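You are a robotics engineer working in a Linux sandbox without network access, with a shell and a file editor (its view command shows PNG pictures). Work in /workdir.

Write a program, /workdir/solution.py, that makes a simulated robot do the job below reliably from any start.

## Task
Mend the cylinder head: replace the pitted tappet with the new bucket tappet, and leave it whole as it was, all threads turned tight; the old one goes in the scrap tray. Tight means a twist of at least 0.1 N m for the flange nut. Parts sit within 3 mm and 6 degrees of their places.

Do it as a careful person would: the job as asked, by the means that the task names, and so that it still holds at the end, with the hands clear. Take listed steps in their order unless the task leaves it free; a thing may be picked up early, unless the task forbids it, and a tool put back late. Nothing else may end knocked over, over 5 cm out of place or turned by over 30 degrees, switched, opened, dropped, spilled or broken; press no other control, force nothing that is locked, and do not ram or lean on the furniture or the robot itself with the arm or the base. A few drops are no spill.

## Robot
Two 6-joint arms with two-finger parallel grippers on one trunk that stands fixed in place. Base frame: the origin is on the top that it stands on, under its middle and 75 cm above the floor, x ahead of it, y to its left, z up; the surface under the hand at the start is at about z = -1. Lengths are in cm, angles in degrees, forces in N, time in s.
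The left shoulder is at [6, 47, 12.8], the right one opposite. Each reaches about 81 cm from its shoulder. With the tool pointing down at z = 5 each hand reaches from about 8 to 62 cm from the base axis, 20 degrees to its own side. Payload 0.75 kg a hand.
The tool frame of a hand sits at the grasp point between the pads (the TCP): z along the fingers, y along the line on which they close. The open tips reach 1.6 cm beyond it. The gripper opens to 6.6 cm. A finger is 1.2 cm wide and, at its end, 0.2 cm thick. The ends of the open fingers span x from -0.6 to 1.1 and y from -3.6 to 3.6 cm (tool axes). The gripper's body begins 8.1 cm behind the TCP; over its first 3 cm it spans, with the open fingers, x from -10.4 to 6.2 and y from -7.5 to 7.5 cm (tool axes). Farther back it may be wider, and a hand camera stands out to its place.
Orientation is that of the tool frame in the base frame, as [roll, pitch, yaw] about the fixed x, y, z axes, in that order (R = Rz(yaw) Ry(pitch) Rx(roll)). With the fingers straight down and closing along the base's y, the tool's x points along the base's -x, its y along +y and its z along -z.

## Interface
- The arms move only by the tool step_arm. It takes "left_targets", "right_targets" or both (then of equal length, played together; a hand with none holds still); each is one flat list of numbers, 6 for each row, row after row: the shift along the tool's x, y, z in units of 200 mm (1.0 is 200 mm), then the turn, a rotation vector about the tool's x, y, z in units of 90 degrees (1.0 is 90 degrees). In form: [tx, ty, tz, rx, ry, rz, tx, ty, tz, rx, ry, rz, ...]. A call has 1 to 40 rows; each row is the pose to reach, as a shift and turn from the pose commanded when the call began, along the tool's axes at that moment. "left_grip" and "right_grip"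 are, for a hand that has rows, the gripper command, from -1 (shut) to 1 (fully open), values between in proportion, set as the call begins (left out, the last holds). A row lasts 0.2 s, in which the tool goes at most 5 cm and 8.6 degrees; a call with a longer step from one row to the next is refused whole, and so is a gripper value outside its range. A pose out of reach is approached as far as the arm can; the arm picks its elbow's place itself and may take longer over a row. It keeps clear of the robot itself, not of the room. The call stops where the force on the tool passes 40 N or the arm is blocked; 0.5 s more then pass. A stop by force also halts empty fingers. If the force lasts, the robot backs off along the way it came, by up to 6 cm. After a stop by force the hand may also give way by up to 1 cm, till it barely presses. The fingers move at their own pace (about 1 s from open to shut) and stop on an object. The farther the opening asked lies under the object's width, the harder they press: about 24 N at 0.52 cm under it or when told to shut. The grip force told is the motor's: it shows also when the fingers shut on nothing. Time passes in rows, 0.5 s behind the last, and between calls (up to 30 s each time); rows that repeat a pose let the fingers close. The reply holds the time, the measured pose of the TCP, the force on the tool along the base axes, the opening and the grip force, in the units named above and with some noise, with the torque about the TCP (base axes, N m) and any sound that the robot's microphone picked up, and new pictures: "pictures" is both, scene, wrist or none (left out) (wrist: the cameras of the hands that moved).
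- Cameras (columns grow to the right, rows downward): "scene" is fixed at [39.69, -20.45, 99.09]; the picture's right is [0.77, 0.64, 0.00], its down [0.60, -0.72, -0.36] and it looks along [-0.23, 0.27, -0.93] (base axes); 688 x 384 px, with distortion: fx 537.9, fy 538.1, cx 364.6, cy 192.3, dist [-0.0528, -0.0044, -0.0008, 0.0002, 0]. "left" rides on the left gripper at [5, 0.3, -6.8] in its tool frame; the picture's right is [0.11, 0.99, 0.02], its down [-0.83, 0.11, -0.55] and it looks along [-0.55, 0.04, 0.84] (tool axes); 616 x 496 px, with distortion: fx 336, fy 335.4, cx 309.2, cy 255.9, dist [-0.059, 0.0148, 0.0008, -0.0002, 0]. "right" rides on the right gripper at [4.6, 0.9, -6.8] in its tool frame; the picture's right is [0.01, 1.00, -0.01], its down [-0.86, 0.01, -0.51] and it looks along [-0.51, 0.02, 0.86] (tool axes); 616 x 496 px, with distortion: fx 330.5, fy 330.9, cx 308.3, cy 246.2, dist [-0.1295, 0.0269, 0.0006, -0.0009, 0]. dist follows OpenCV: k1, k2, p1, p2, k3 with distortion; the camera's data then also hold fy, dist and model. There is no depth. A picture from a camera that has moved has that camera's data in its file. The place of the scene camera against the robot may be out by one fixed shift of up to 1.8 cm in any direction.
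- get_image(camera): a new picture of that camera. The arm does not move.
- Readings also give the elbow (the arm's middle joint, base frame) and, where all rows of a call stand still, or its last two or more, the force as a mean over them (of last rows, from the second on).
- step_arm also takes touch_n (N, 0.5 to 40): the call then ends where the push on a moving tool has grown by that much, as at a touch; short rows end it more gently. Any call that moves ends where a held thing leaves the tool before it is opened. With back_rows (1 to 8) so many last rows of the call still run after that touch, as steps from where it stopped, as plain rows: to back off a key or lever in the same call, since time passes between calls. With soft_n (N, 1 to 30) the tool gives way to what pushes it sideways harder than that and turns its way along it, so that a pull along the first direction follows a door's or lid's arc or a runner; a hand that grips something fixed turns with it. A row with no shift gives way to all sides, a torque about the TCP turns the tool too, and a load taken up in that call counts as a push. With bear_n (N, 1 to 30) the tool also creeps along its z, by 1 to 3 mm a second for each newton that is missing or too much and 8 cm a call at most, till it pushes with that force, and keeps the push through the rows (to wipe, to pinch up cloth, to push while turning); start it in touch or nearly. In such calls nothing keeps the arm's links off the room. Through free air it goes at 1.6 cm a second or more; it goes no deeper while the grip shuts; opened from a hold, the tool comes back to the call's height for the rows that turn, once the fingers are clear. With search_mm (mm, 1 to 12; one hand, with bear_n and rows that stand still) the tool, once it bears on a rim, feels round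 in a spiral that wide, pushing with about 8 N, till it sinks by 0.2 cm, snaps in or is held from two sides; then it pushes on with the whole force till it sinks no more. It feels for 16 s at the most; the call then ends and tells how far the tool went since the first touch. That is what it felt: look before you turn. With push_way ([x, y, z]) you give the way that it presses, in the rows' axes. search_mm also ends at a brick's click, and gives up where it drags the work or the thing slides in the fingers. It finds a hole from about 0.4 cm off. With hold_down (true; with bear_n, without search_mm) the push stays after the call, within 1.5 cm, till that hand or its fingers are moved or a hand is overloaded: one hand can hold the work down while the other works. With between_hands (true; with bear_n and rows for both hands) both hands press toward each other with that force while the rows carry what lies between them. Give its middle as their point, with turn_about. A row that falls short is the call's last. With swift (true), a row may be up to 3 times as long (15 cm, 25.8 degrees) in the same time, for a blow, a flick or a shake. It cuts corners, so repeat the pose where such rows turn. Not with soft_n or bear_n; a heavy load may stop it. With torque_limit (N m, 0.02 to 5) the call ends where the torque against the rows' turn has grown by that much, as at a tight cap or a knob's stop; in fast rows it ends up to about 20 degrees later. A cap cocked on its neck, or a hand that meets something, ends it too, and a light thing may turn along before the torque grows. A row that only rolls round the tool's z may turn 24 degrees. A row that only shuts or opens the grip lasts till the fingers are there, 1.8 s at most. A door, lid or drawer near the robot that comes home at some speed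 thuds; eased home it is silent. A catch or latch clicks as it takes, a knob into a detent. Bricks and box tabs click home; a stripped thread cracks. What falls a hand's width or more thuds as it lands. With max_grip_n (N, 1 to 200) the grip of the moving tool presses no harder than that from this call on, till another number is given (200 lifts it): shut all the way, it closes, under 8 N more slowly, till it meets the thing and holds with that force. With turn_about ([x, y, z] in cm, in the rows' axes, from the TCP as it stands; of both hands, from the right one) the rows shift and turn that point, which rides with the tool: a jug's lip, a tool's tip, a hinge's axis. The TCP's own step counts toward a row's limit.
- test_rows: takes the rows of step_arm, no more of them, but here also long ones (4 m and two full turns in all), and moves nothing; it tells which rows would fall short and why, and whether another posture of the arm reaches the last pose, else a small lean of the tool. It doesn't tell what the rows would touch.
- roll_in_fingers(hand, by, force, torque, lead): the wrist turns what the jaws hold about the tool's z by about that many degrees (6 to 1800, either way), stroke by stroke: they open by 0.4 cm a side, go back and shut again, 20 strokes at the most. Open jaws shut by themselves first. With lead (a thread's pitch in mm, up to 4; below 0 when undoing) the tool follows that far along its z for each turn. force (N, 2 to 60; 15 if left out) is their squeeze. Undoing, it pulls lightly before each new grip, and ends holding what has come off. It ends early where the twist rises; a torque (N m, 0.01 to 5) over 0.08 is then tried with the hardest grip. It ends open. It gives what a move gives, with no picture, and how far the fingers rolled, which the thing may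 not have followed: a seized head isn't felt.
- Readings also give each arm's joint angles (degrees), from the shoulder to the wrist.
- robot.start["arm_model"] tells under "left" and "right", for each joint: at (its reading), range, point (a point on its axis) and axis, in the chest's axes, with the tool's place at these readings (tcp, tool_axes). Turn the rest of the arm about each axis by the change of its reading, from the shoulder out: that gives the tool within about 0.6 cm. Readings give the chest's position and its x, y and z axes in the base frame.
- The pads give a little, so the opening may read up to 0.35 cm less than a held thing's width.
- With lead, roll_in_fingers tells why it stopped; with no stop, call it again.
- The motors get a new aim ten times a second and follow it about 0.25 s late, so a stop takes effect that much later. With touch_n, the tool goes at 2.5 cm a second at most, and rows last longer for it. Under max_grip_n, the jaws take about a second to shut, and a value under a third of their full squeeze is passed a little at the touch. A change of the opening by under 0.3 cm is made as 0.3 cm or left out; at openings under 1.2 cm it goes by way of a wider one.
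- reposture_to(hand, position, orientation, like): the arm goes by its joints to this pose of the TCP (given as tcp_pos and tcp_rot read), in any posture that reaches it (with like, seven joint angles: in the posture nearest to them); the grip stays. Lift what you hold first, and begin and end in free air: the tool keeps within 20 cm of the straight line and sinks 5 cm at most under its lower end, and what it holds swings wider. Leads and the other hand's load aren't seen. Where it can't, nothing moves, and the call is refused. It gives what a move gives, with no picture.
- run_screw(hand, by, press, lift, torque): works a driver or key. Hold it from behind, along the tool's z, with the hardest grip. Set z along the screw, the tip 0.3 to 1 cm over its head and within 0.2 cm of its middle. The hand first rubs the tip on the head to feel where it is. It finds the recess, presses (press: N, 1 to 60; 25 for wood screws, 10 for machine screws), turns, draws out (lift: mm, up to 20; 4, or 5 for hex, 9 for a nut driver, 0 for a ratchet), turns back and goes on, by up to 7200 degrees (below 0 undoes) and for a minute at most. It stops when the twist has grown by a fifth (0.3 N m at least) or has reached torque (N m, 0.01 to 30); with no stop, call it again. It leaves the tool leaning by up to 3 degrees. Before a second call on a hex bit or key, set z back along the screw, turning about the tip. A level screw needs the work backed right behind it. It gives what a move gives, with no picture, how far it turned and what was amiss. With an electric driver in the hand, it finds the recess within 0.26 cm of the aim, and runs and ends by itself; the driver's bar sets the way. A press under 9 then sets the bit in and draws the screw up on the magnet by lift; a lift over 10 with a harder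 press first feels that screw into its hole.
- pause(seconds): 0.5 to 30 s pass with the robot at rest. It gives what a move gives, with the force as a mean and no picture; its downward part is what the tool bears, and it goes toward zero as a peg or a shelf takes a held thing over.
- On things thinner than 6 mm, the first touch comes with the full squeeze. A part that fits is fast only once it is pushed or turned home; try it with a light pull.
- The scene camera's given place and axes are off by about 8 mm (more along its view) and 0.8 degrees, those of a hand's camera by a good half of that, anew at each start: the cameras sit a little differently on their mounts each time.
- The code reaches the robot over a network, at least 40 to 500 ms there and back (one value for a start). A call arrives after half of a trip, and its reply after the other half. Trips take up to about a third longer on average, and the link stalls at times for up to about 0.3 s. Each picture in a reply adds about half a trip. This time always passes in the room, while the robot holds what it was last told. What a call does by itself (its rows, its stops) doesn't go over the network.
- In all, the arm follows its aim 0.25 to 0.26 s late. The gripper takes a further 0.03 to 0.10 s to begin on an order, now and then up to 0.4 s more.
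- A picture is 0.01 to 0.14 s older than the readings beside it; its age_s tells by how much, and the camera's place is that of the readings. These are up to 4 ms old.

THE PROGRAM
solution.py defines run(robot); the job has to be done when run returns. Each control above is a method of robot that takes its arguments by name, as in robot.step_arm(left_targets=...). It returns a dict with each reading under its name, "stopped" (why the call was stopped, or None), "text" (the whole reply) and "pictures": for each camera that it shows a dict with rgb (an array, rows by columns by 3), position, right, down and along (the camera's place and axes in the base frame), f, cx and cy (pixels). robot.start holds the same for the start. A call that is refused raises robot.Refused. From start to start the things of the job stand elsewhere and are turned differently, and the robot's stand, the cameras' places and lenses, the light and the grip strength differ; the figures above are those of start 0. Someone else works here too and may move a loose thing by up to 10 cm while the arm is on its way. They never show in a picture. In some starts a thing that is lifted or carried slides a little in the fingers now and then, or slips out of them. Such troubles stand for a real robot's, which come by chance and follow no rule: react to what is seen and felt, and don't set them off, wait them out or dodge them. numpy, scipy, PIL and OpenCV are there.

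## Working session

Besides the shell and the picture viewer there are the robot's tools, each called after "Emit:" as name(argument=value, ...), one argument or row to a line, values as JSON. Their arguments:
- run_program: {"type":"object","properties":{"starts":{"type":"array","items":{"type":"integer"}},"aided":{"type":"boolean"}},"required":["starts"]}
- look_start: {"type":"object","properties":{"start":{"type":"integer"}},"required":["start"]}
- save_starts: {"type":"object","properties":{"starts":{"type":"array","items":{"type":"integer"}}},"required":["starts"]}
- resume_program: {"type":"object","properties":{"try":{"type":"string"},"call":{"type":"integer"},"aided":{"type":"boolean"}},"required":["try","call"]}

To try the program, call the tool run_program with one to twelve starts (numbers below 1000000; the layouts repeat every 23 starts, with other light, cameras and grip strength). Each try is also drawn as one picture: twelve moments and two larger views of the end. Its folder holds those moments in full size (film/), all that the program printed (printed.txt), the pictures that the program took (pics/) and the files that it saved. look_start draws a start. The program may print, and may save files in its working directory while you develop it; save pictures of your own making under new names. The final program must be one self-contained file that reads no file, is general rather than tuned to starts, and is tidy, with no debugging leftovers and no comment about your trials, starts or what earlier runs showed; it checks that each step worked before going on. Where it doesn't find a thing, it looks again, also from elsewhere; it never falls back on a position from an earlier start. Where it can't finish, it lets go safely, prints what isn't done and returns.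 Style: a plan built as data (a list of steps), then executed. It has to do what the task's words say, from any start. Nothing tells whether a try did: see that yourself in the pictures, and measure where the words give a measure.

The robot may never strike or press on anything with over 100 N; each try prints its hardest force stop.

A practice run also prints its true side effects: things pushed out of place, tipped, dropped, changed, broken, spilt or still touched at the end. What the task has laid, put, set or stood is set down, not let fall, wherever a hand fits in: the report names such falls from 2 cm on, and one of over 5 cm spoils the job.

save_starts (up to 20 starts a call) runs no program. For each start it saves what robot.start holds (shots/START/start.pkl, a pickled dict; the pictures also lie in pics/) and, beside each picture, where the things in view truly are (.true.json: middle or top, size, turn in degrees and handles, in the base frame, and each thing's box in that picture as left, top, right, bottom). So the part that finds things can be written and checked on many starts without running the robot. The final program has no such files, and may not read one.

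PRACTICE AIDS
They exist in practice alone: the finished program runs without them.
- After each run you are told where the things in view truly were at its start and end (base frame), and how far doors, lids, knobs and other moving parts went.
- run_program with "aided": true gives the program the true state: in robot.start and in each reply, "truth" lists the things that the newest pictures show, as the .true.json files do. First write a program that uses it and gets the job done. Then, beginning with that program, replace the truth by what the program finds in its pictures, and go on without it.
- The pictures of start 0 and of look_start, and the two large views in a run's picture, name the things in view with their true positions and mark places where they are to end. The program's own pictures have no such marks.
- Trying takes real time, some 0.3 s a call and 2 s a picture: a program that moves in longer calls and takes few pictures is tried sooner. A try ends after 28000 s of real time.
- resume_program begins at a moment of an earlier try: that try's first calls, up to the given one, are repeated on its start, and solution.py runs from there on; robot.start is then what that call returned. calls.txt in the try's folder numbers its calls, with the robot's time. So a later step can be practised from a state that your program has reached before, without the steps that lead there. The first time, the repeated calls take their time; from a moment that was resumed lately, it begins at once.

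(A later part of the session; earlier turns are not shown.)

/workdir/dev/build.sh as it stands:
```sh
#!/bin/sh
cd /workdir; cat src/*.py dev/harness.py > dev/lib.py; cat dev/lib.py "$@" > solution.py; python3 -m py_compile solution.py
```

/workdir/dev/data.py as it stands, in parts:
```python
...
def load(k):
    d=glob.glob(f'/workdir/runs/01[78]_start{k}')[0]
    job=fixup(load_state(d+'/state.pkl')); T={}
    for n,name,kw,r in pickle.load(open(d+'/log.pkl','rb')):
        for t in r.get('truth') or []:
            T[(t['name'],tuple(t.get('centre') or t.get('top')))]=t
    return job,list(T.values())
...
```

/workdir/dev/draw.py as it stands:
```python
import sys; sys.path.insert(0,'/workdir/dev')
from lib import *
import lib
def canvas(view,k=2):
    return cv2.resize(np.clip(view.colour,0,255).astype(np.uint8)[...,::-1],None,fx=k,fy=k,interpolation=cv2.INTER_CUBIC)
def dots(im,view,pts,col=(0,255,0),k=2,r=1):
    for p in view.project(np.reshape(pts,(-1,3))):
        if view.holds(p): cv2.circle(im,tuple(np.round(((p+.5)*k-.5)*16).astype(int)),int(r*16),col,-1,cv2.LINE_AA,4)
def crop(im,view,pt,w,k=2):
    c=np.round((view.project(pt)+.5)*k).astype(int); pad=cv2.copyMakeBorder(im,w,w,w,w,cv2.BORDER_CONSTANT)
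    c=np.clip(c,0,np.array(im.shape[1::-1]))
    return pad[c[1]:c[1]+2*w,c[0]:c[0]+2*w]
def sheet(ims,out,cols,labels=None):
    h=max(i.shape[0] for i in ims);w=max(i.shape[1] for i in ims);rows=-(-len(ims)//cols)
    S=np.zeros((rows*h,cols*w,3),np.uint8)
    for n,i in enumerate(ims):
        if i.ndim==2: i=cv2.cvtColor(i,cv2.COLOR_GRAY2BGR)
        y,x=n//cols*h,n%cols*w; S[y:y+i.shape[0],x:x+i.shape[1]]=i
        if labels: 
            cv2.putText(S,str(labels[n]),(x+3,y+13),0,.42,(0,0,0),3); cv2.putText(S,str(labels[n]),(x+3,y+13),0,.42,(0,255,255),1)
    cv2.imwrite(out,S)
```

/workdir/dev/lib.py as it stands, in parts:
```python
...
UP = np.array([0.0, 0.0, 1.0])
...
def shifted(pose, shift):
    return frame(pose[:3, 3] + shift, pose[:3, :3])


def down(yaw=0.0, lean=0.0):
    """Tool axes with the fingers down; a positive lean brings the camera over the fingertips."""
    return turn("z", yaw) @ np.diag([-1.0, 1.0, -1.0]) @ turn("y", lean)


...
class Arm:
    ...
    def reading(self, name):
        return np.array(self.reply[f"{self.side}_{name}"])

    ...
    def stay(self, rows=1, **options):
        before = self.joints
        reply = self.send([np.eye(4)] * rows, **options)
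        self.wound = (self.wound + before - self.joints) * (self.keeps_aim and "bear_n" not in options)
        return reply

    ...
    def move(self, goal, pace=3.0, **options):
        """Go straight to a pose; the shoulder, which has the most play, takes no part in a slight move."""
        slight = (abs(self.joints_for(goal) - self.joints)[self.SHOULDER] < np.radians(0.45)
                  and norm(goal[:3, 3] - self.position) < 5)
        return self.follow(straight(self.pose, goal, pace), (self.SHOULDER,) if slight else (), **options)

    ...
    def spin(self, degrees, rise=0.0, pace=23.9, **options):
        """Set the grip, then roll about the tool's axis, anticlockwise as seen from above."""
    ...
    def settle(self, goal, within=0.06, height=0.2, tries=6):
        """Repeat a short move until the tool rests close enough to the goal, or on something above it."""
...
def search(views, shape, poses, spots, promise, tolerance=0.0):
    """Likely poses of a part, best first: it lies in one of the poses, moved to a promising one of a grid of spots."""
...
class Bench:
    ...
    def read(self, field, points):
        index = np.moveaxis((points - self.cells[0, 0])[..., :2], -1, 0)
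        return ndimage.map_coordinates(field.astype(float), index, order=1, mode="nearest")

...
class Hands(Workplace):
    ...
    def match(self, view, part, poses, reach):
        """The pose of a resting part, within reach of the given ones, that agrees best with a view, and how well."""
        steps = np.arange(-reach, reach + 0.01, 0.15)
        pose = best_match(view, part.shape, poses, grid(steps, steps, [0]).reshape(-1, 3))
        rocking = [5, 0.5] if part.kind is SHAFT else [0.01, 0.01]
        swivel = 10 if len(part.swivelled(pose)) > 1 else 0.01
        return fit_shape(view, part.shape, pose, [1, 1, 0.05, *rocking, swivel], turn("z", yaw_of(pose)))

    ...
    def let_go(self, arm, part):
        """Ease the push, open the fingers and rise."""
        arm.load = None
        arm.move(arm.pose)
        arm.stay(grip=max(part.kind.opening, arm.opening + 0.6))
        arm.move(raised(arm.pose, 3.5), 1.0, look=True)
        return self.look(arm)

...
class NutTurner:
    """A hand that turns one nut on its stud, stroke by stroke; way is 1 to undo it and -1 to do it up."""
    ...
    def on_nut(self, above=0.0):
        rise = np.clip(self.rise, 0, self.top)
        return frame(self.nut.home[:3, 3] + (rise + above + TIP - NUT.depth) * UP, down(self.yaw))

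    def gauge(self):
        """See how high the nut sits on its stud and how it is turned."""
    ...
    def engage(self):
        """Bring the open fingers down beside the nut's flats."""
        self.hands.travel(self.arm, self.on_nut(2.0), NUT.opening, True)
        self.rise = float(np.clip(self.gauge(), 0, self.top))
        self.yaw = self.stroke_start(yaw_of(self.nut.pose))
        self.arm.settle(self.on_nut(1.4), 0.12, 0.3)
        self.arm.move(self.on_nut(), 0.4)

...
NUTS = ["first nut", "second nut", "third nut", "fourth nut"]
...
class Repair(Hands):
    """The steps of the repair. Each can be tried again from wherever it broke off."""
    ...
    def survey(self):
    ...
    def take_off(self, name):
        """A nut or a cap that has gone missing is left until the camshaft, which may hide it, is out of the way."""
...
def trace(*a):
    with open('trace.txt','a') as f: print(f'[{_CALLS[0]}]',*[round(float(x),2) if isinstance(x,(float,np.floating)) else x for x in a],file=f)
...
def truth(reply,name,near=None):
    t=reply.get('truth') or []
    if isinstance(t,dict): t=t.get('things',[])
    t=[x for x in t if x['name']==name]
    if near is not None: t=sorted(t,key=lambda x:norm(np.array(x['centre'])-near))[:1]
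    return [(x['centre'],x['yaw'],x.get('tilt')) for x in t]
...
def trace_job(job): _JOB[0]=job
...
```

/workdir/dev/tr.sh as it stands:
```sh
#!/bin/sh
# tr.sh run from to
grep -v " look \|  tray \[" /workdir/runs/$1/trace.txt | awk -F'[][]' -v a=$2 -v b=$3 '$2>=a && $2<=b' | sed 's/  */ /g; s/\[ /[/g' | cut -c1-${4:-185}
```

View /workdir/view/a.png

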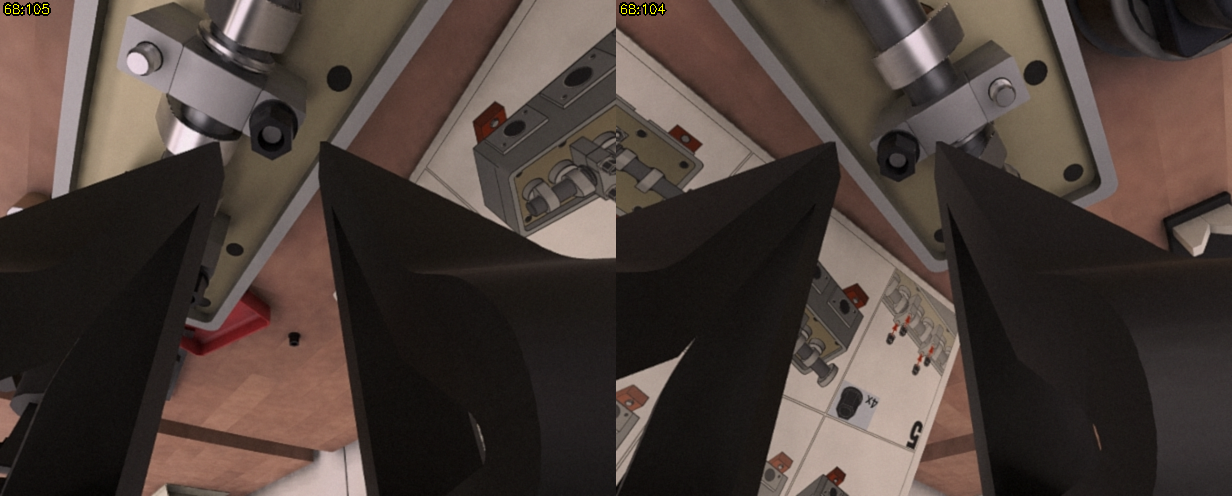

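```bash
cd /workdir && cat > dev/firm.py <<'EOF'
import glob,re,sys,numpy as np
for d in sorted(sum([glob.glob(f'/workdir/runs/{r}_start*') for r in sys.argv[1:]],[])):
    L=open(d+'/trace.txt').read().split('\n'); raw={int(l.split()[0]):l for l in open(d+'/raw.txt') if l[0].isdigit()}
    out=[];F=0;n=0;cur=None
    for l in L:
        if 'STEP' in l:
            if cur is not None and cur: out.append(cur+f'/{n}')
            cur='' if 'nut off' in l else None; n=0
        m=re.match(r'\[(\d+)\]\s+stroke (True|False) \[(.*?)\] .* T (\S+)',l)
        if m and cur is not None:
            n+=1; v=np.array(m[3].split(),float); e=np.hypot(*v[:2])
            if m[2]=='True': cur+=f'{e:.2f}({m[4]})'; F=float(re.search(r'\] \S+ (\S+) \S+ ',raw[int(m[1])][raw[int(m[1])].rindex('] ',0,raw[int(m[1])].index(' None') if ' None' in raw[int(m[1])] else raw[int(m[1])].index(' stopped')):]+' x ')[1])
            elif e>.4: cur+='!'
        if 'came off' in l and cur is not None: cur+='X'
    print(d[14:],F,*out[:6])
EOF
python3 dev/firm.py 022 025 026 027 028 | sort -k2 -n | cut -c1-130
```

```text
022_start18 19.8 0.17(-0.03)/19 0.17(-0.12)/17 0.17(-0.05)/19 0.23(-0.12)/19
028_start63 20.7 0.14(-0.02)/18 0.18(-0.1)/15 0.17(-0.12)/21 0.17(-0.06)X/19 0.17(-0.05)X/1 0.25(-0.08)/2
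022_start20 20.9 0.13(-0.07)/17 0.11(-0.01)/17 0.16(0.01)/13 0.14(-0.05)/17
025_start24 21.0 0.16(-0.08)X/17 0.21(-0.1)/3 0.20(-0.09)X/15 0.27(-0.02)/1 0.18(-0.05)/21 0.43(-0.14)!X/2
028_start68 21.9 0.16(-0.15)/17 0.61(-0.2)!X/2 0.70(-0.23)!X/2 0.59(-0.11)!X/2 0.36(-0.14)!X/5 0.54(-0.15)!X/2
022_start17 23.1 0.12(-0.03)X/15 0.11(0.0)X/2 0.10(-0.02)/2 0.27(-0.05)!X/16 0.25(-0.03)/1 0.17(-0.07)X/19
025_start27 23.3 0.15(-0.07)/17 0.13(-0.09)/19 0.15(-0.13)/17 0.17(-0.09)/15
026_start37 23.6 0.21(-0.1)/17 0.25(-0.09)/17 0.27(-0.15)/17 0.17(-0.13)/17
027_start50 23.7 0.17(-0.1)/17 0.22(-0.11)/19 0.11(-0.04)/17 0.15(-0.06)/15
025_start30 24.3 0.14(-0.09)/15 0.31(-0.12)!X/3 0.58(-0.15)/21 0.18(-0.02)/18 0.14(-0.05)/16
028_start60 24.6 0.22(-0.04)/17 0.17(-0.06)/17 0.17(-0.08)/17 0.28(-0.12)/17 0.52(-0.18)/3
022_start16 25.5 0.20(-0.1)/22 0.14(-0.07)/17 0.17(-0.06)/22 0.16(-0.06)/22
027_start49 25.9 0.21(-0.06)/18 0.17(-0.02)/19 0.15(-0.02)/18 0.20(-0.05)/16
027_start54 26.1 0.16(-0.02)/17 0.22(-0.1)/17 0.18(-0.1)/14 0.22(-0.12)/17
022_start19 26.8 0.20(-0.06)X/19 0.18(-0.06)/2 0.18(-0.06)!X/16 0.13(-0.05)/1 0.17(-0.12)/17 0.15(-0.03)/20
026_start43 27.1 0.21(-0.04)/17 0.15(-0.02)/17 0.22(-0.09)/14 0.19(-0.05)/17
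025_start26 28.0 0.16(-0.02)/18 0.16(-0.07)/19 0.12(-0.04)/18 0.18(-0.1)/16
022_start1 28.1 0.15(-0.02)X/18 0.15(-0.04)X/1 0.13(-0.01)/1 0.19(-0.07)/16 0.14(-0.03)/21 0.21(-0.13)X/17
028_start61 28.6 0.21(-0.05)/17 0.17(-0.06)/17 0.17(-0.01)/14 0.21(-0.09)/15
022_start21 28.9 0.17(-0.06)X/17 0.17(-0.01)/2 0.27(-0.02)/20 0.14(-0.05)/19 0.18(-0.03)/19
026_start44 29.5 0.18(0.02)/18 0.17(-0.02)/20 0.17(-0.05)/19 0.21(-0.05)/19
026_start39 30.0 0.17(-0.1)/22 0.17(-0.08)/17 0.15(-0.03)/22 0.25(-0.07)/22
028_start64 30.5 0.21(-0.05)/19 0.12(-0.12)/17 0.15(-0.08)/19 0.14(-0.05)/19
028_start66 30.5 0.23(-0.11)/17 0.14(-0.04)/17 0.19(-0.01)/13 0.14(0.01)/17
026_start32 30.8 0.20(-0.06)/17 0.21(-0.08)/17 0.14(-0.07)/17 0.19(-0.14)/18
022_start13 30.9 0.20(-0.05)X/17 0.24(-0.03)/3 0.23(-0.08)/17 0.21(-0.04)X/13 0.16(-0.07)/2 0.14(-0.11)/18
025_start28 31.0 0.17(-0.04)/15 0.18(-0.05)/17 0.16(-0.08)/17 0.17(-0.15)/14
025_start32 31.0 0.20(-0.06)/17 0.22(-0.07)/17 0.19(-0.07)/17 0.24(-0.19)/18
026_start42 31.1 0.16(-0.05)/20 0.18(-0.09)/15 0.15(-0.1)/17 0.19(-0.08)/20
026_start38 31.5 0.18(-0.04)/17 0.20(-0.02)/17 0.14(-0.04)/14 0.19(-0.03)/14
028_start58 31.7 0.13(-0.02)/16 0.18(-0.03)/17 0.25(-0.14)/17 0.12(-0.09)/18 0.55(-0.18)/3
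022_start14 32.3 0.17(-0.06)/17 0.18(-0.11)/16 0.20(-0.04)/16 0.18(-0.12)/17
025_start29 32.3 0.19(-0.04)/19 0.18(-0.06)/19 0.23(-0.1)/21 0.22(-0.1)/19
026_start36 32.3 0.23(-0.03)/19 0.17(-0.16)/17 0.14(-0.09)/14 0.15(-0.06)/18
026_start45 32.4 0.11(-0.13)/17 0.15(-0.01)/17 0.14(-0.13)/17 0.21(-0.11)/14
026_start41 32.5 0.19(0.01)/19 0.19(-0.11)/17 0.14(-0.09)/19 0.13(-0.09)/19
026_start35 32.8 0.12(-0.06)/16 0.15(0.0)/17 0.17(-0.09)/17 0.14(-0.06)/18
027_start48 32.8 0.15(-0.08)/22 0.19(-0.06)/22 0.17(-0.04)/20 0.19(-0.05)/17
028_start62 32.8 0.21(-0.1)/22 0.29(-0.05)/1 0.24(-0.06)/17 0.19(-0.08)/22 0.16(-0.1)/22
025_start31 32.9 0.13(-0.07)/17 0.15(-0.04)/17 0.23(-0.06)/14 0.25(-0.11)/17
027_start51 32.9 0.14(-0.05)/16 0.11(-0.06)/17 0.17(-0.12)/17 0.19(-0.13)X/14
027_start56 32.9 0.15(-0.04)/19 0.15(-0.06)/18 0.27(-0.12)/13 0.16(-0.09)/13
025_start23 33.0 0.18(-0.08)/15 0.16(-0.08)/18 0.16(-0.08)/19 0.23(-0.03)/19
025_start33 33.0 0.17(-0.07)/19 0.17(-0.06)/18 0.19(-0.06)/13 0.16(-0.05)/13
026_start40 33.0 0.15(-0.02)/18 0.13(-0.03)/15 0.23(0.01)/21 0.17(0.0)/21
028_start67 33.0 0.16(-0.02)/18 0.16(0.01)/20 0.21(-0.13)/19 0.21(-0.04)/19
027_start46 33.1 0.17(-0.03)/15 0.13(-0.09)/18 0.17(-0.08)/19 0.15(-0.04)/19
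027_start47 33.1 0.14(-0.11)/19 0.13(-0.06)/16 0.15(-0.1)/21 0.13(-0.06)/21
022_start12 33.2 0.16(-0.06)/16 0.17(-0.03)/17 0.20(-0.07)/16 0.19(-0.05)/18
025_start34 33.2 0.20(-0.02)/18 0.18(-0.03)/19 0.23(-0.13)/15 0.14(-0.07)/15
027_start53 33.2 0.19(-0.06)/15 0.17(-0.05)/18 0.13(-0.04)/18 0.12(-0.06)/16
022_start22 33.3 0.19(-0.13)/17 0.20(-0.02)/17 0.14(-0.12)/17 0.21(-0.07)/13
027_start55 33.3 0.16(-0.02)/17 0.16(-0.09)/17 0.16(-0.13)/17 0.18(-0.08)/18
025_start25 33.4 0.20(-0.02)/22 0.16(-0.1)/22 0.18(-0.1)/20 0.13(-0.04)/17
022_start15 33.5 0.15(-0.06)/17 0.14(-0.05)/17 0.16(-0.07)/15 0.15(-0.06)/15
028_start65 33.7 0.17(-0.11)/20 0.21(-0.08)/15 0.18(-0.12)/17 0.20(-0.14)/20
```

```bash
cd /workdir
cat > dev/exp14.py <<'EOF'
# development only: how much twist do various grips give on a nut?
def _exp(robot):
    job=Repair(robot); trace_job(job); job.survey(); nut=job.parts['second nut']
    def yaw(t):
        job.let_go(t.arm,nut); t.gauge(); return truth(t.arm.reply,'flange nut',nut.position)
    for name,deep,off in(('plain',0,.25),('deep',.25,.25),('press',.75,.25),('shallow',-.3,.25),('off',0,.45)):
        t=NutTurner(job,nut,-1); t.engage(); t.rise=0; arm=t.arm
        goal=shifted(t.on_nut(),-off*down(t.yaw)[:,0]); arm.settle(goal,.1,.15,5)
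        if deep: arm.move(shifted(goal,-deep*UP),.2,pressing=deep>.3)
        arm.stay(grip=0); out=[]; p=arm.position
        for k in range(10):
            arm.spin(-3); out.append(f"{arm.yaw-t.yaw:.0f}:{arm.reading('torque')[2]:.2f}/{arm.opening:.2f}")
        trace('TEST',name,p-goal[:3,3],arm.position-p,arm.reading('contact_force'),arm.reading('grasp_force'),*out); trace('TEST',yaw(t))
    for k in range(3):
        t=NutTurner(job,nut,1); t.engage(); arm=t.arm
        goal=shifted(t.on_nut(),-.25*down(t.yaw+10)[:,0]); arm.settle(goal,.1,.15,5); p=arm.position
        arm.spin(60,0,60,grip=0,swift=True)
        trace('TEST swift',arm.position-p,arm.opening,arm.reading('torque'),arm.reply['stopped']); trace('TEST',yaw(t))
_run=_exp
EOF
sh dev/build.sh dev/exp14.py
```

```text
(no output)
```

Emit:
run_program(
  starts=[68],
  aided=true,
)

```text
start 68: the program ran to its end; ended at 232 s after 133 calls; force stops 0; side effects: none; picture: runs/029_start68/film.png
truly, at the start (base frame, cm): bucket tappet middle [14.5, 2.4, 7.9], turned -97.0 degrees; bucket tappet middle [14.1, -1.1, 7.9], turned -97.0 degrees; bucket tappet middle [0.1, -23.9, 0.4], turned -27.0 degrees; bucket tappet middle [13.2, -9.3, 7.9], turned -97.0 degrees; bucket tappet middle [12.6, -13.9, 7.9], turned -97.0 degrees; camshaft middle [13.5, -6.0, 10.7], turned -97.0 degrees; cam bearing cap middle [13.8, -3.4, 11.5], turned -97.0 degrees; cam bearing cap middle [12.9, -11.6, 11.5], turned -97.0 degrees; flange nut middle [11.8, -3.2, 12.9], turned -97.0 degrees; flange nut middle [15.9, -3.7, 12.9], turned -97.0 degrees; flange nut middle [10.8, -11.4, 12.9], turned -97.0 degrees; flange nut middle [14.9, -11.9, 13.1], turned 146.0 degrees; pitted tappet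 middle [13.6, -5.8, 7.9], turned -97.0 degrees; scrap tray top [17.1, -31.8, -0.4], turned 61.0 degrees; red scrap tray middle [17.1, -31.8, 0.4], turned -119.0 degrees; shampoo bottle middle [35.6, 79.5, 4.6], turned -97.0 degrees
truly, at the end (base frame, cm): bucket tappet middle [14.5, 2.4, 7.9], turned -97.0 degrees; bucket tappet middle [14.1, -1.1, 7.9], turned -97.0 degrees; bucket tappet middle [0.1, -23.9, 0.4], turned -27.0 degrees; bucket tappet middle [13.2, -9.3, 7.9], turned -97.0 degrees; bucket tappet middle [12.6, -13.9, 7.9], turned -97.0 degrees; camshaft middle [13.5, -6.0, 10.7], turned -97.0 degrees; cam bearing cap middle [13.8, -3.4, 11.5], turned -97.0 degrees; cam bearing cap middle [12.9, -11.6, 11.5], turned -97.0 degrees; flange nut middle [11.8, -3.2, 12.9], turned -97.0 degrees; flange nut middle [15.9, -3.7, 12.9], turned -107.0 degrees; flange nut middle [10.8, -11.4, 12.9], turned -97.0 degrees; flange nut middle [14.9, -11.9, 13.1], turned 146.0 degrees; pitted tappet middle [13.6, -5.8, 7.9], turned -97.0 degrees; scrap tray top [17.1, -31.8, -0.4], turned 61.0 degrees; cylinder head leaflet middle [38.0, -1.2, 13.1], turned -87.0 degrees; red scrap tray middle [17.1, -31.8, 0.4], turned -119.0 degrees
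py", line 522, in spin
    reply = self.send(steps, **options)
  File "solution.py", line 454, in send
    raise Trouble(f"a move of the {self.side} arm was refused ({refusal})") from refusal
<run_path>.Trouble: a move of the right arm was refused (row 2 steps farther than a row can; nothing moved)
```

```bash
cd /workdir && grep "TEST\|CRASH\|Error\|REFUSED" runs/029_start68/trace.txt | sed 's/  */ /g'
```

```text
[44] TEST plain [-0.11 -0.05 -0. ] [ 0.11 -0. -0. ] [-2. -3.8 0.4] 22.3 -2:0.16/1.15 -5:0.22/1.15 -8:0.21/1.17 -11:0.21/1.17 -14:0.25/1.20 -17:0.20/1.22 -20:0.14/1.24 -23:0.17/1.27 -26:0.18/1.29 -29:0.17/1.31
[47] TEST [([15.9, -3.7, 12.9], -104.0, 0)]
[65] TEST deep [-0.1 0. -0.46] [ 0.04 -0.04 -0. ] [ 0.9 -1.5 -0.4] 21.4 -2:0.19/1.45 -5:0.17/1.45 -8:0.16/1.47 -12:0.16/1.47 -14:0.17/1.47 -17:0.09/1.47 -20:0.13/1.47 -23:0.11/1.45 -27:0.06/1.45 -30:0.02/1.43
[68] TEST [([15.9, -3.7, 12.9], -104.0, 0)]
[86] TEST press [ 0.01 0.11 -0.47] [ 0.3 -0.06 -0.03] [4. 2.6 8. ] 22.1 -2:0.15/1.45 -5:0.16/1.47 -8:0.12/1.47 -11:0.12/1.50 -14:0.14/1.50 -17:0.09/1.50 -20:0.15/1.50 -23:0.07/1.47 -26:0.08/1.47 -30:0.09/1.45
[89] TEST [([15.9, -3.7, 12.9], -106.0, 0)]
[106] TEST shallow [-0.07 0.06 0.29] [ 0.12 -0.07 0.01] [-1.4 -5.6 0.4] 21.6 -2:0.20/1.15 -4:0.22/1.15 -7:0.23/1.20 -10:0.22/1.22 -14:0.21/1.24 -17:0.17/1.27 -20:0.15/1.27 -23:0.19/1.29 -26:0.14/1.29 -29:0.11/1.29
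[109] TEST [([15.9, -3.7, 12.9], -106.0, 0)]
[124] TEST off [-0.03 0.06 -0.1 ] [ 0.32 -0.1 0.02] [ -1.3 -14.2 0.1] 22.2 -2:0.18/1.15 -5:0.23/1.17 -8:0.25/1.20 -11:0.22/1.22 -14:0.22/1.24 -17:0.16/1.27 -20:0.22/1.29 -23:0.21/1.31 -26:0.19/1.31 -30:0.20/1.31
[127] TEST [([15.9, -3.7, 12.9], -107.0, 0)]
[132] REFUSED step_arm row 2 steps farther than a row can; nothing moved
[132] CRASH Traceback (most recent call last):
```

```bash
cd /workdir && cat > dev/exp14.py <<'EOF'
# development only: how much twist do various grips give on a nut?
def _exp(robot):
    job=Repair(robot); trace_job(job); job.survey()
    def yaw(t):
        job.let_go(t.arm,nut); t.gauge(); return truth(t.arm.reply,'flange nut',nut.position)
    for n in NUTS:
        nut=job.parts[n]
        t=NutTurner(job,nut,1); t.engage(); arm=t.arm
        goal=shifted(t.on_nut(),-.3*down(t.yaw)[:,0]); arm.settle(goal,.1,.15,5)
        arm.stay(grip=0); out=[]; p=arm.position
        for k in range(10):
            arm.spin(2); out.append(f"{arm.yaw-t.yaw:.0f}:{arm.reading('torque')[2]:.2f}/{arm.opening:.2f}")
        trace('TEST',n,p-goal[:3,3],arm.position-p,arm.reading('contact_force'),arm.reading('grasp_force'),*out); trace('TEST',yaw(t))
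_run=_exp
EOF
sh dev/build.sh dev/exp14.py
```

```text
(no output)
```

Emit:
run_program(
  starts=[68,24],
  aided=true,
)

```text
start 68: the program ran to its end; ended at 194 s after 110 calls; force stops 0; side effects: none; picture: runs/030_start68/film.png
truly, at the start (base frame, cm): bucket tappet middle [14.5, 2.4, 7.9], turned -97.0 degrees; bucket tappet middle [14.1, -1.1, 7.9], turned -97.0 degrees; bucket tappet middle [0.1, -23.9, 0.4], turned -27.0 degrees; bucket tappet middle [13.2, -9.3, 7.9], turned -97.0 degrees; bucket tappet middle [12.6, -13.9, 7.9], turned -97.0 degrees; camshaft middle [13.5, -6.0, 10.7], turned -97.0 degrees; cam bearing cap middle [13.8, -3.4, 11.5], turned -97.0 degrees; cam bearing cap middle [12.9, -11.6, 11.5], turned -97.0 degrees; flange nut middle [11.8, -3.2, 12.9], turned -97.0 degrees; flange nut middle [15.9, -3.7, 12.9], turned -97.0 degrees; flange nut middle [10.8, -11.4, 12.9], turned -97.0 degrees; flange nut middle [14.9, -11.9, 13.1], turned 146.0 degrees; pitted tappet middle [13.6, -5.8, 7.9], turned -97.0 degrees; scrap tray top [17.1, -31.8, -0.4], turned 61.0 degrees; red scrap tray middle [17.1, -31.8, 0.4], turned -119.0 degrees; shampoo bottle middle [35.6, 79.5, 4.6], turned -97.0 degrees
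truly, at the end (base frame, cm): bucket tappet middle [14.5, 2.4, 7.9], turned -97.0 degrees; bucket tappet middle [14.1, -1.1, 7.9], turned -97.0 degrees; bucket tappet middle [0.1, -23.9, 0.4], turned -27.0 degrees; bucket tappet middle [13.2, -9.3, 7.9], turned -97.0 degrees; bucket tappet middle [12.6, -13.9, 7.9], turned -97.0 degrees; bucket tappet middle [12.2, -17.5, 7.9], turned -97.0 degrees; camshaft middle [13.5, -6.0, 10.7], turned -97.0 degrees; cam bearing cap middle [13.8, -3.4, 11.5], turned -97.0 degrees; cam bearing cap middle [12.9, -11.6, 11.5], turned -97.0 degrees; flange nut middle [11.8, -3.2, 12.9], turned -79.0 degrees; flange nut middle [15.9, -3.7, 12.9], turned -78.0 degrees; flange nut middle [10.8, -11.4, 12.9], turned -78.0 degrees; flange nut middle [14.9, -11.9, 13.1], turned 165.0 degrees; pitted tappet middle [13.6, -5.8, 7.9], turned -97.0 degrees; scrap tray top [17.1, -31.8, -0.4], turned 61.0 degrees; cylinder head leaflet middle [38.0, -1.2, 13.1], turned -87.0 degrees

start 24: the program ran to its end; ended at 173 s after 108 calls; force stops 0; side effects: none; picture: runs/030_start24/film.png
truly, at the start (base frame, cm): bucket tappet middle [16.7, 4.3, 9.0], turned -97.0 degrees; bucket tappet middle [16.3, 0.6, 9.0], turned -97.0 degrees; bucket tappet middle [15.3, -7.9, 9.0], turned -97.0 degrees; bucket tappet middle [14.7, -12.7, 9.0], turned -97.0 degrees; bucket tappet middle [16.8, -25.3, 1.2], turned 155.0 degrees; camshaft middle [15.7, -4.5, 12.0], turned -97.0 degrees; cam bearing cap middle [16.0, -1.8, 12.7], turned -97.0 degrees; cam bearing cap middle [15.0, -10.3, 12.7], turned -97.0 degrees; flange nut middle [13.9, -1.5, 14.3], turned 148.0 degrees; flange nut middle [18.1, -2.0, 14.5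], turned -166.0 degrees; flange nut middle [12.8, -10.1, 14.3], turned -97.0 degrees; flange nut middle [17.1, -10.6, 14.3], turned -97.0 degrees; scrap tray top [0.7, -25.6, 0.3], turned 59.0 degrees; cylinder head leaflet middle [43.4, -3.5, 13.2], turned -95.0 degrees; camshaft rest middle [7.3, 28.7, 2.1], turned -97.0 degrees; polish bottle middle [30.6, 81.8, 6.0], turned -97.0 degrees
truly, at the end (base frame, cm): bucket tappet middle [16.7, 4.3, 9.0], turned -97.0 degrees; bucket tappet middle [16.3, 0.6, 9.0], turned -97.0 degrees; bucket tappet middle [15.7, -4.2, 9.0], turned -97.0 degrees; bucket tappet middle [15.3, -7.9, 9.0], turned -97.0 degrees; bucket tappet middle [14.7, -12.7, 9.0], turned -97.0 degrees; bucket tappet middle [16.8, -25.3, 1.2], turned 155.0 degrees; camshaft middle [15.7, -4.5, 12.0], turned -97.0 degrees; cam bearing cap middle [16.0, -1.8, 12.7], turned -97.0 degrees; cam bearing cap middle [15.0, -10.3, 12.7], turned -97.0 degrees; flange nut middle [13.9, -1.5, 14.3], turned 167.0 degrees; flange nut middle [18.1, -2.0, 14.5], turned -146.0 degrees; flange nut middle [12.8, -10.1, 14.3], turned -78.0 degrees; flange nut middle [17.1, -10.6, 14.3], turned -78.0 degrees; pitted tappet middle [14.2, -16.4, 9.0], turned -97.0 degrees; scrap tray top [0.7, -25.6, 0.3], turned 59.0 degrees; cylinder head leaflet middle [43.4, -3.5, 13.2], turned -95.0 degrees
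```

```bash
cd /workdir && grep -h "TEST\|CRASH\|Error\|REFUSED" runs/030_start*/trace.txt | sed 's/  */ /g'
```

```text
[49] TEST first nut [ 0.02 -0.04 -0.1 ] [0.12 0.06 0.02] [0.9 3.9 0. ] 20.9 2:-0.04/1.22 4:-0.02/1.20 6:-0.04/1.22 8:-0.05/1.20 10:-0.06/1.22 11:-0.06/1.20 14:-0.10/1.20 15:-0.08/1.22 18:-0.10/1.20 20:-0.01/1.22
[52] TEST [([13.9, -1.5, 14.3], 167.0, 0)]
[69] TEST second nut [0.02 0.03 0.04] [0.12 0.02 0.01] [-2.2 -3.7 0.4] 21.2 1:-0.07/1.22 3:-0.06/1.22 5:-0.05/1.20 8:-0.09/1.20 10:-0.05/1.22 12:-0.07/1.20 14:-0.05/1.20 16:-0.08/1.20 18:-0.06/1.22 20:-0.05/1.20
[72] TEST [([18.1, -2.0, 14.5], -146.0, 0)]
[87] TEST third nut [ 0.06 -0.13 0.11] [0.14 0.09 0.01] [ 2.4 13.6 -0.3] 21.1 1:-0.13/1.22 3:-0.11/1.22 6:-0.08/1.22 7:-0.15/1.22 9:-0.12/1.22 12:-0.14/1.22 14:-0.12/1.22 15:-0.11/1.22 18:-0.11/1.22 19:-0.11/1.22
[90] TEST [([12.8, -10.1, 14.3], -78.0, 0)]
[105] TEST fourth nut [-0.01 0.04 0.03] [ 0.06 0.02 -0. ] [ 5.8 17.4 0.1] 20.9 1:-0.17/1.22 4:-0.18/1.22 6:-0.12/1.22 8:-0.12/1.22 10:-0.10/1.22 12:-0.08/1.22 14:-0.08/1.22 16:-0.07/1.22 18:-0.08/1.22 20:-0.07/1.22
[108] TEST [([17.1, -10.6, 14.3], -78.0, 0)]
[47] TEST first nut [-0.02 -0.04 -0.11] [0.14 0.01 0. ] [ 0.4 10. -0.2] 21.8 1:-0.11/1.15 3:-0.09/1.15 5:-0.18/1.15 7:-0.18/1.15 9:-0.11/1.15 11:-0.12/1.15 13:-0.14/1.15 15:-0.10/1.15 17:-0.13/1.15 19:-0.12/1.15
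[50] TEST [([11.8, -3.2, 12.9], -79.0, 0)]
[66] TEST second nut [ 0.02 -0. 0.07] [0.09 0.06 0.03] [-0.2 0.1 -0.3] 22.0 1:-0.16/1.15 3:-0.16/1.15 5:-0.17/1.15 7:-0.17/1.15 9:-0.10/1.15 11:-0.13/1.15 13:-0.11/1.15 16:-0.01/1.15 17:-0.11/1.15 19:-0.10/1.15
[69] TEST [([15.9, -3.7, 12.9], -78.0, 0)]
[86] TEST third nut [-0.01 -0.07 -0.1 ] [ 0.09 0.07 -0. ] [ 3.2 13.3 0.8] 21.6 2:-0.15/1.15 4:-0.14/1.15 6:-0.17/1.15 8:-0.12/1.15 10:-0.14/1.15 12:-0.14/1.15 14:-0.13/1.15 16:-0.12/1.15 18:-0.10/1.15 20:-0.12/1.15
[89] TEST [([10.8, -11.4, 12.9], -78.0, 0)]
[107] TEST fourth nut [-0.01 0.07 -0.11] [0.06 0.08 0.02] [-1.1 -5.8 2.9] 22.2 2:-0.05/1.15 4:-0.06/1.15 6:-0.06/1.15 8:-0.08/1.15 10:-0.09/1.15 12:-0.08/1.15 14:-0.05/1.15 16:-0.03/1.15 18:-0.06/1.15 20:-0.02/1.15
[110] TEST [([14.9, -11.9, 13.1], 165.0, 0)]
```

```bash
cd /workdir && cat > dev/exp14.py <<'EOF'
# development only: how much twist do various grips give on a nut?
def _exp(robot):
    job=Repair(robot); trace_job(job); job.survey()
    def yaw(t):
        job.let_go(t.arm,nut); t.gauge(); return truth(t.arm.reply,'flange nut',nut.position),truth(t.arm.reply,'cam bearing cap',nut.position)
    job.take_off(NUTS[0]); nut=job.parts[NUTS[1]]
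    for how in('old','sep6','sep2','steps','steps'):
        t=NutTurner(job,nut,1); t.engage(); arm=t.arm
        goal=shifted(t.on_nut(),-.25*down(t.yaw+20)[:,0]); arm.settle(goal,.13,.18,4); p=arm.position; out=[]
        if how=='old': arm.spin(60,0.02,6,grip=0)
        else:
            arm.stay(grip=0)
            if how=='steps':
                for k in range(12):
                    arm.spin(2); out.append(f"{arm.yaw-t.yaw:.0f}:{arm.reading('torque')[2]:.2f}/{arm.opening:.2f}")
            else: arm.spin(24,0,int(how[3]))
        trace('TEST',how,p-goal[:3,3],arm.position-p,arm.reading('contact_force'),arm.reading('grasp_force'),arm.opening,arm.reading('torque')[2],*out); trace('TEST',yaw(t))
_run=_exp
EOF
sh dev/build.sh dev/exp14.py; cd dev; python3 - <<'EOF'
from data import *
L=pickle.load(open('/workdir/runs/028_start68/log.pkl','rb'))
for c,n,k,r in L[85:176]:
    if r.get('truth') and k.get('pictures'): print(c,truth(r,'flange nut',np.array([15.9,-3.7,12.9])),truth(r,'cam bearing cap',np.array([15.9,-3.7,12.9])))
print(L[96][2]); print(L[96][3]['text'][:900])
EOF
```

```text
89 [([15.9, -3.7, 12.9], -97.0, 0)] [([13.8, -3.4, 11.5], -97.0, 0)]
90 [([15.9, -3.7, 12.9], -97.0, 0)] [([13.8, -3.4, 11.5], -97.0, 0)]
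104 [([15.9, -3.7, 12.9], -97.0, 0)] [([13.8, -3.4, 11.5], -97.0, 0)]
105 [([15.9, -3.7, 12.9], -97.0, 0)] [([13.8, -3.4, 11.5], -97.0, 0)]
115 [([15.9, -3.7, 12.9], -96.0, 0)] [([13.8, -3.4, 11.5], -97.0, 0)]
116 [([15.9, -3.7, 12.9], -96.0, 0)] [([13.8, -3.4, 11.5], -97.0, 0)]
126 [([15.9, -3.7, 12.9], -96.0, 0)] [([13.8, -3.4, 11.5], -97.0, 0)]
127 [([15.9, -3.7, 12.9], -96.0, 0)] [([13.8, -3.4, 11.5], -97.0, 0)]
150 [([15.9, -3.7, 12.9], -96.0, 0)] [([13.8, -3.4, 11.5], -97.0, 0)]
151 [([15.9, -3.7, 12.9], -96.0, 0)] [([13.8, -3.4, 11.5], -97.0, 0)]
162 [([15.9, -3.7, 12.9], -96.0, 0)] [([13.8, -3.4, 11.5], -97.0, 0)]
163 [([15.9, -3.7, 12.9], -96.0, 0)] [([13.8, -3.4, 11.5], -97.0, 0)]
173 [([15.9, -3.7, 12.9], -96.0, 0)] [([13.8, -3.4, 11.5], -97.0, 0)]
174 [([15.9, -3.7, 12.9], -96.0, 0)] [([13.8, -3.4, 11.5], -97.0, 0)]
175 [([15.9, -3.7, 12.9], -96.0, 0)] [([13.8, -3.4, 11.5], -97.0, 0)]
{'right_targets': [0.0, 0.0, -0.0, 0.0, 0.0, 0.0, 0.0, 0.0, -0.000104, 0.0, 0.0, -0.066667, 0.0, 0.0, -0.000208, 0.0, 0.0, -0.133333, 0.0, 0.0, -0.000313, 0.0, 0.0, -0.2, 0.0, 0.0, -0.000417, 0.0, 0.0, -0.266667, 0.0, 0.0, -0.000521, 0.0, 0.0, -0.333333, 0.0, 0.0, -0.000625, 0.0, 0.0, -0.4, 0.0, 0.0, -0.000729, 0.0, 0.0, -0.466667, 0.0, 0.0, -0.000833, 0.0, 0.0, -0.533333, 0.0, 0.0, -0.000938, 0.0, 0.0, -0.6, 0.0, 0.0, -0.001042, 0.0, 0.0, -0.666667], 'right_grip': -1.0}
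clock: 257.6
left_tcp_pos: [24.41, 36.01, 28.45]
left_tcp_rot: [-177.4, 2.0, 178.4]
left_contact_force: [7.0, -5.5, 4.7]
left_torque: [-0.04, -0.27, 0.06]
left_opening: 6.6
left_grasp_force: 0.1
left_joint angles: [29.5, -28.2, 0.0, 106.0, 1.4, 99.3, 28.1]
left_elbow: [-1.79, 51.41, 42.1]
right_tcp_pos: [16.78, -3.16, 13.9]
right_tcp_rot: [178.4, 4.4, 169.5]
right_contact_force: [6.6, 15.0, 0.3]
right_torque: [-0.29, 0.15, -0.2]
right_opening: 1.15
right_grasp_force: 22.5
right_joint angles: [78.1, 18.2, 0.0, 82.5, -4.4, 77.6, 89.4]
right_elbow: [9.09, -32.3, 39.4]
right joints allow a turn about the tool's z of: [80.0, -260.0]
chest position: [-0.01, -0.02, 12.8]
chest axes: [[1.0, 0.0, 0.0], [0.0, 1.0, 0.0], [0.0, 0.0, 1.0]]
```

Emit:
run_program(
  starts=[68],
  aided=true,
)

```text
start 68: the program ran to its end; ended at 318 s after 160 calls; force stops 0; side effects: none; picture: runs/031_start68/film.png
truly, at the start (base frame, cm): bucket tappet middle [14.5, 2.4, 7.9], turned -97.0 degrees; bucket tappet middle [14.1, -1.1, 7.9], turned -97.0 degrees; bucket tappet middle [0.1, -23.9, 0.4], turned -27.0 degrees; bucket tappet middle [13.2, -9.3, 7.9], turned -97.0 degrees; bucket tappet middle [12.6, -13.9, 7.9], turned -97.0 degrees; camshaft middle [13.5, -6.0, 10.7], turned -97.0 degrees; cam bearing cap middle [13.8, -3.4, 11.5], turned -97.0 degrees; cam bearing cap middle [12.9, -11.6, 11.5], turned -97.0 degrees; flange nut middle [11.8, -3.2, 12.9], turned -97.0 degrees; flange nut middle [15.9, -3.7, 12.9], turned -97.0 degrees; flange nut middle [10.8, -11.4, 12.9], turned -97.0 degrees; flange nut middle [14.9, -11.9, 13.1], turned 146.0 degrees; pitted tappet middle [13.6, -5.8, 7.9], turned -97.0 degrees; scrap tray top [17.1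, -31.8, -0.4], turned 61.0 degrees; red scrap tray middle [17.1, -31.8, 0.4], turned -119.0 degrees; shampoo bottle middle [35.6, 79.5, 4.6], turned -97.0 degrees
truly, at the end (base frame, cm): bucket tappet middle [14.5, 2.4, 7.9], turned -97.0 degrees; bucket tappet middle [14.1, -1.1, 7.9], turned -97.0 degrees; bucket tappet middle [0.1, -23.9, 0.4], turned -27.0 degrees; bucket tappet middle [13.2, -9.3, 7.9], turned -97.0 degrees; bucket tappet middle [12.6, -13.9, 7.9], turned -97.0 degrees; camshaft middle [13.5, -6.0, 10.7], turned -97.0 degrees; cam bearing cap middle [13.8, -3.4, 11.5], turned -97.0 degrees; cam bearing cap middle [12.9, -11.6, 11.5], turned -97.0 degrees; flange nut middle [-1.7, -19.2, -0.2], turned -7.0 degrees; flange nut middle [15.9, -3.7, 12.9], turned -93.0 degrees; flange nut middle [10.8, -11.4, 12.9], turned -97.0 degrees; flange nut middle [14.9, -11.9, 13.1], turned 146.0 degrees; pitted tappet middle [13.6, -5.8, 7.9], turned -97.0 degrees; scrap tray top [17.1, -31.8, -0.4], turned 61.0 degrees; cylinder head leaflet middle [38.0, -1.2, 13.1], turned -87.0 degrees; red scrap tray middle [17.1, -31.8, 0.4], turned -119.0 degrees
```

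```bash
cd /workdir && grep -h "TEST\|CRASH\|Error\|REFUSED" runs/031_start*/trace.txt | sed 's/  */ /g'
```

```text
[90] TEST old [-0.09 0.01 -0.02] [0.48 0.08 0.01] [ 4.5 12.6 0. ] 22.0 1.15 -0.17
[93] TEST ([([15.9, -3.7, 12.9], -97.0, 0)], [([13.8, -3.4, 11.5], -97.0, 0)])
[99] TEST sep6 [ 0.03 -0.02 -0.07] [ 0.14 -0.1 0.03] [ -3.9 -15.9 -2. ] 22.1 1.31 -0.15
[102] TEST ([([15.9, -3.7, 12.9], -96.0, 0)], [([13.8, -3.4, 11.5], -97.0, 0)])
[109] TEST sep2 [0.07 0.08 0.02] [-0.02 -0.09 0.03] [ 1.8 17.2 2.7] 21.9 1.31 -0.17
[112] TEST ([([15.9, -3.7, 12.9], -96.0, 0)], [([13.8, -3.4, 11.5], -97.0, 0)])
[132] TEST steps [ 0.09 -0.01 0.09] [-0.07 0.01 -0.11] [ 1.8 4.9 -0.2] 22.2 1.29 -0.16 2:-0.18/1.15 3:-0.23/1.15 5:-0.25/1.17 7:-0.25/1.20 9:-0.25/1.20 11:-0.26/1.22 13:-0.19/1.24 15:-0.19/1.24 17:-0.23/1.27 19:-0.23/1.29 21:-0.19/1.29 23:-0.16/1.29
[135] TEST ([([15.9, -3.7, 12.9], -95.0, 0)], [([13.8, -3.4, 11.5], -97.0, 0)])
[157] TEST steps [ 0.05 -0.02 -0.02] [ 0.06 -0.09 0.04] [ 1.2 5.1 -0.1] 22.4 1.29 -0.18 1:-0.21/1.15 3:-0.22/1.15 5:-0.23/1.17 7:-0.19/1.17 9:-0.22/1.20 11:-0.19/1.22 13:-0.24/1.22 15:-0.19/1.24 17:-0.14/1.27 19:-0.16/1.27 21:-0.21/1.29 23:-0.18/1.29
[160] TEST ([([15.9, -3.7, 12.9], -93.0, 0)], [([13.8, -3.4, 11.5], -97.0, 0)])
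```

```bash
cd /workdir; sh dev/tr.sh 028_start61 255 290 150 | grep -v "route\|press\|hold"; sh dev/tr.sh 028_start61 560 578 150 | grep -v "route" | head -24; grep -n "passed\|force" runs/028_start61/raw.txt | cut -c1-250 | head -3
```

```text
[255] TROUBLE the first bearing cap slipped out of the fingers
[255] STEP take the first bearing cap off and lay it aside
[256] seated first bearing cap home [-0.01 0.09 0.09] tilt 1.1 ERR [3.26 -7.78 -1.55] 0 ttilt 0 score 0.27 lodged 0.0
[257] candidate first bearing cap 0.37 [32.28 -18.12 -0.77] 90.0
[259] recognise first bearing cap at [32.6 -18.4 -0.06] tilt 90.0 ERR [-0.05 0.06 0.12] -179 ttilt 90 scores [(0, 0.39), (0, 0.41), (90, 0.61), (90, 0
[260] verdict first bearing cap at [32.76 -18.36 -0.08] tilt 90.0 ERR [-0.03 -0.11 0.18] -179 ttilt 90 scores [(0, 10, 0.44), (0, 12, 0.45), (90, 51, 
[260] fetch first bearing cap right cost 1.08 yaw 56.67 lean 74.0
[261] sight first bearing cap at [32.7 -18.35 -0.06] tilt 90.0 ERR [-0.01 -0.08 0.13] -179 ttilt 90 score 0.72 moved [-0.05 0.01 0.02]
[262] sight first bearing cap at [32.71 -18.34 -0.06] tilt 90.0 ERR [-0.02 -0.09 0.14] -179 ttilt 90 score 0.73 moved [0.01 0.01 0. ]
[266] free_place first bearing cap [26.39 -23.78 0.05] -63.32 tilt 90.0 room 2.65 cost 0.14
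[273] recognise first bearing cap at [25.9 -22.85 0.02] tilt 90.0 ERR [0. 0.01 0.05] 180 ttilt 90 scores [(0, 0.34), (0, 0.4), (90, 0.57), (90, 0.67),
[274] verdict first bearing cap at [25.98 -22.8 -0.02] tilt 90.0 ERR [0.02 -0.08 0.09] 179 ttilt 90 scores [(0, 0, 0.4), (0, 7, 0.43), (90, 72, 0.68),
[274] fetch first bearing cap right cost 0.0 yaw -63.69 lean 57.0
[275] sight first bearing cap at [26. -22.89 -0.02] tilt 90.0 ERR [-0.12 0.06 0.03] 179 ttilt 90 score 0.76 moved [0.01 -0.09 0. ]
[276] sight first bearing cap at [26. -22.89 -0.03] tilt 90.0 ERR [-0.13 0.06 0.04] 179 ttilt 90 score 0.76 moved [0.01 -0. -0.01]
[280] free_place first bearing cap [23.74 -24.82 1.18] 149.19 tilt 21.35 room 2.7 cost 0.14
[288] recognise first bearing cap at [24.56 -25.35 0.13] tilt 0.0 ERR [0.05 -0.03 -0.06] -180 ttilt 0 scores [(0, 0.81), (0, 0.81), (90, 0.55), (90, 0
[289] verdict first bearing cap at [24.62 -25.34 0.17] tilt 0.0 ERR [0.01 -0.09 -0.12] -179 ttilt 0 scores [(0, 105, 0.81), (0, 105, 0.81), (90, 35, 0
[289] STEP take the second bearing cap off and lay it aside
[289] take_out second bearing cap right cost 0.0 yaw 85.96 lean 0.0
[560] seated camshaft home [0.1 -0.01 0.02] tilt 0.4 score 0.67 lodged 0.0
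[560] STEP put the first bearing cap back
[560] fetch first bearing cap right cost 0.82 yaw -34.41 lean 16.0
[560] fetch first bearing cap right cost 0.19 yaw 145.59 lean 24.0
[561] sight first bearing cap at [23.12 -23.8 0.15] tilt 0.0 score 0.08 moved [-1.5 1.54 -0.02]
[561] TROUBLE the first bearing cap is no longer where it was
[561] STEP put the first bearing cap back
[562] candidate first bearing cap 0.35 [15.65 -22.63 -0.77] 0.0
[562] candidate first bearing cap 0.2 [25.85 -36.43 -0.77] 90.0
[562] candidate first bearing cap 0.11 [23.15 -15.13 -0.77] 90.0
[563] recognise first bearing cap at [15.78 -22.82 0.18] tilt 0.0 scores [(0, 0.73), (0, 0.5), (90, 0.42), (90, 0.44), (180, 0.55), (180, 0.43)]
[564] verdict first bearing cap at [15.83 -22.85 0.21] tilt 0.0 scores [(0, 83, 0.77), (0, 58, 0.66), (90, 7, 0.43), (90, 14, 0.47), (180, 37, 0.6), (
[564] fetch first bearing cap right cost 138.44 yaw 136.18 lean 16.0
[564] fetch first bearing cap right cost 119.63 yaw -43.82 lean 33.0
[564] TROUBLE the first bearing cap lies out of reach
[564] STEP put the first bearing cap back
[565] candidate first bearing cap 0.19 [15.83 -23.15 -0.77] 90.0
[565] candidate first bearing cap 0.15 [22.73 -35.45 -0.77] 90.0
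[566] recognise first bearing cap at [15.76 -22.83 0.16] tilt 0.0 scores [(0, 0.71), (0, 0.71), (90, 0.45), (90, 0.41), (180, 0.4), (180, 0.55)]
[567] verdict first bearing cap at [15.84 -22.84 0.19] tilt 0.0 scores [(0, 78, 0.75), (0, 78, 0.76), (90, 15, 0.47), (90, 5, 0.42), (180, 21, 0.51), 
[567] fetch first bearing cap right cost 139.02 yaw 136.18 lean 16.0
[567] fetch first bearing cap right cost 119.82 yaw -43.82 lean 33.0
[567] TROUBLE the first bearing cap lies out of reach
[567] STEP put the first bearing cap back
456:456 step_arm right {} 1267.5 [16.68, -5.73, 10.61] [-179.1, -25.9, 97.2] [0.4, -2.1, -2.0] [0.32, -0.08, -0.12] 2.77 29.1 stopped in row 10 (right hand): the force on the tool passed its limit at 45 N (the readings are from after the stop); the c
```

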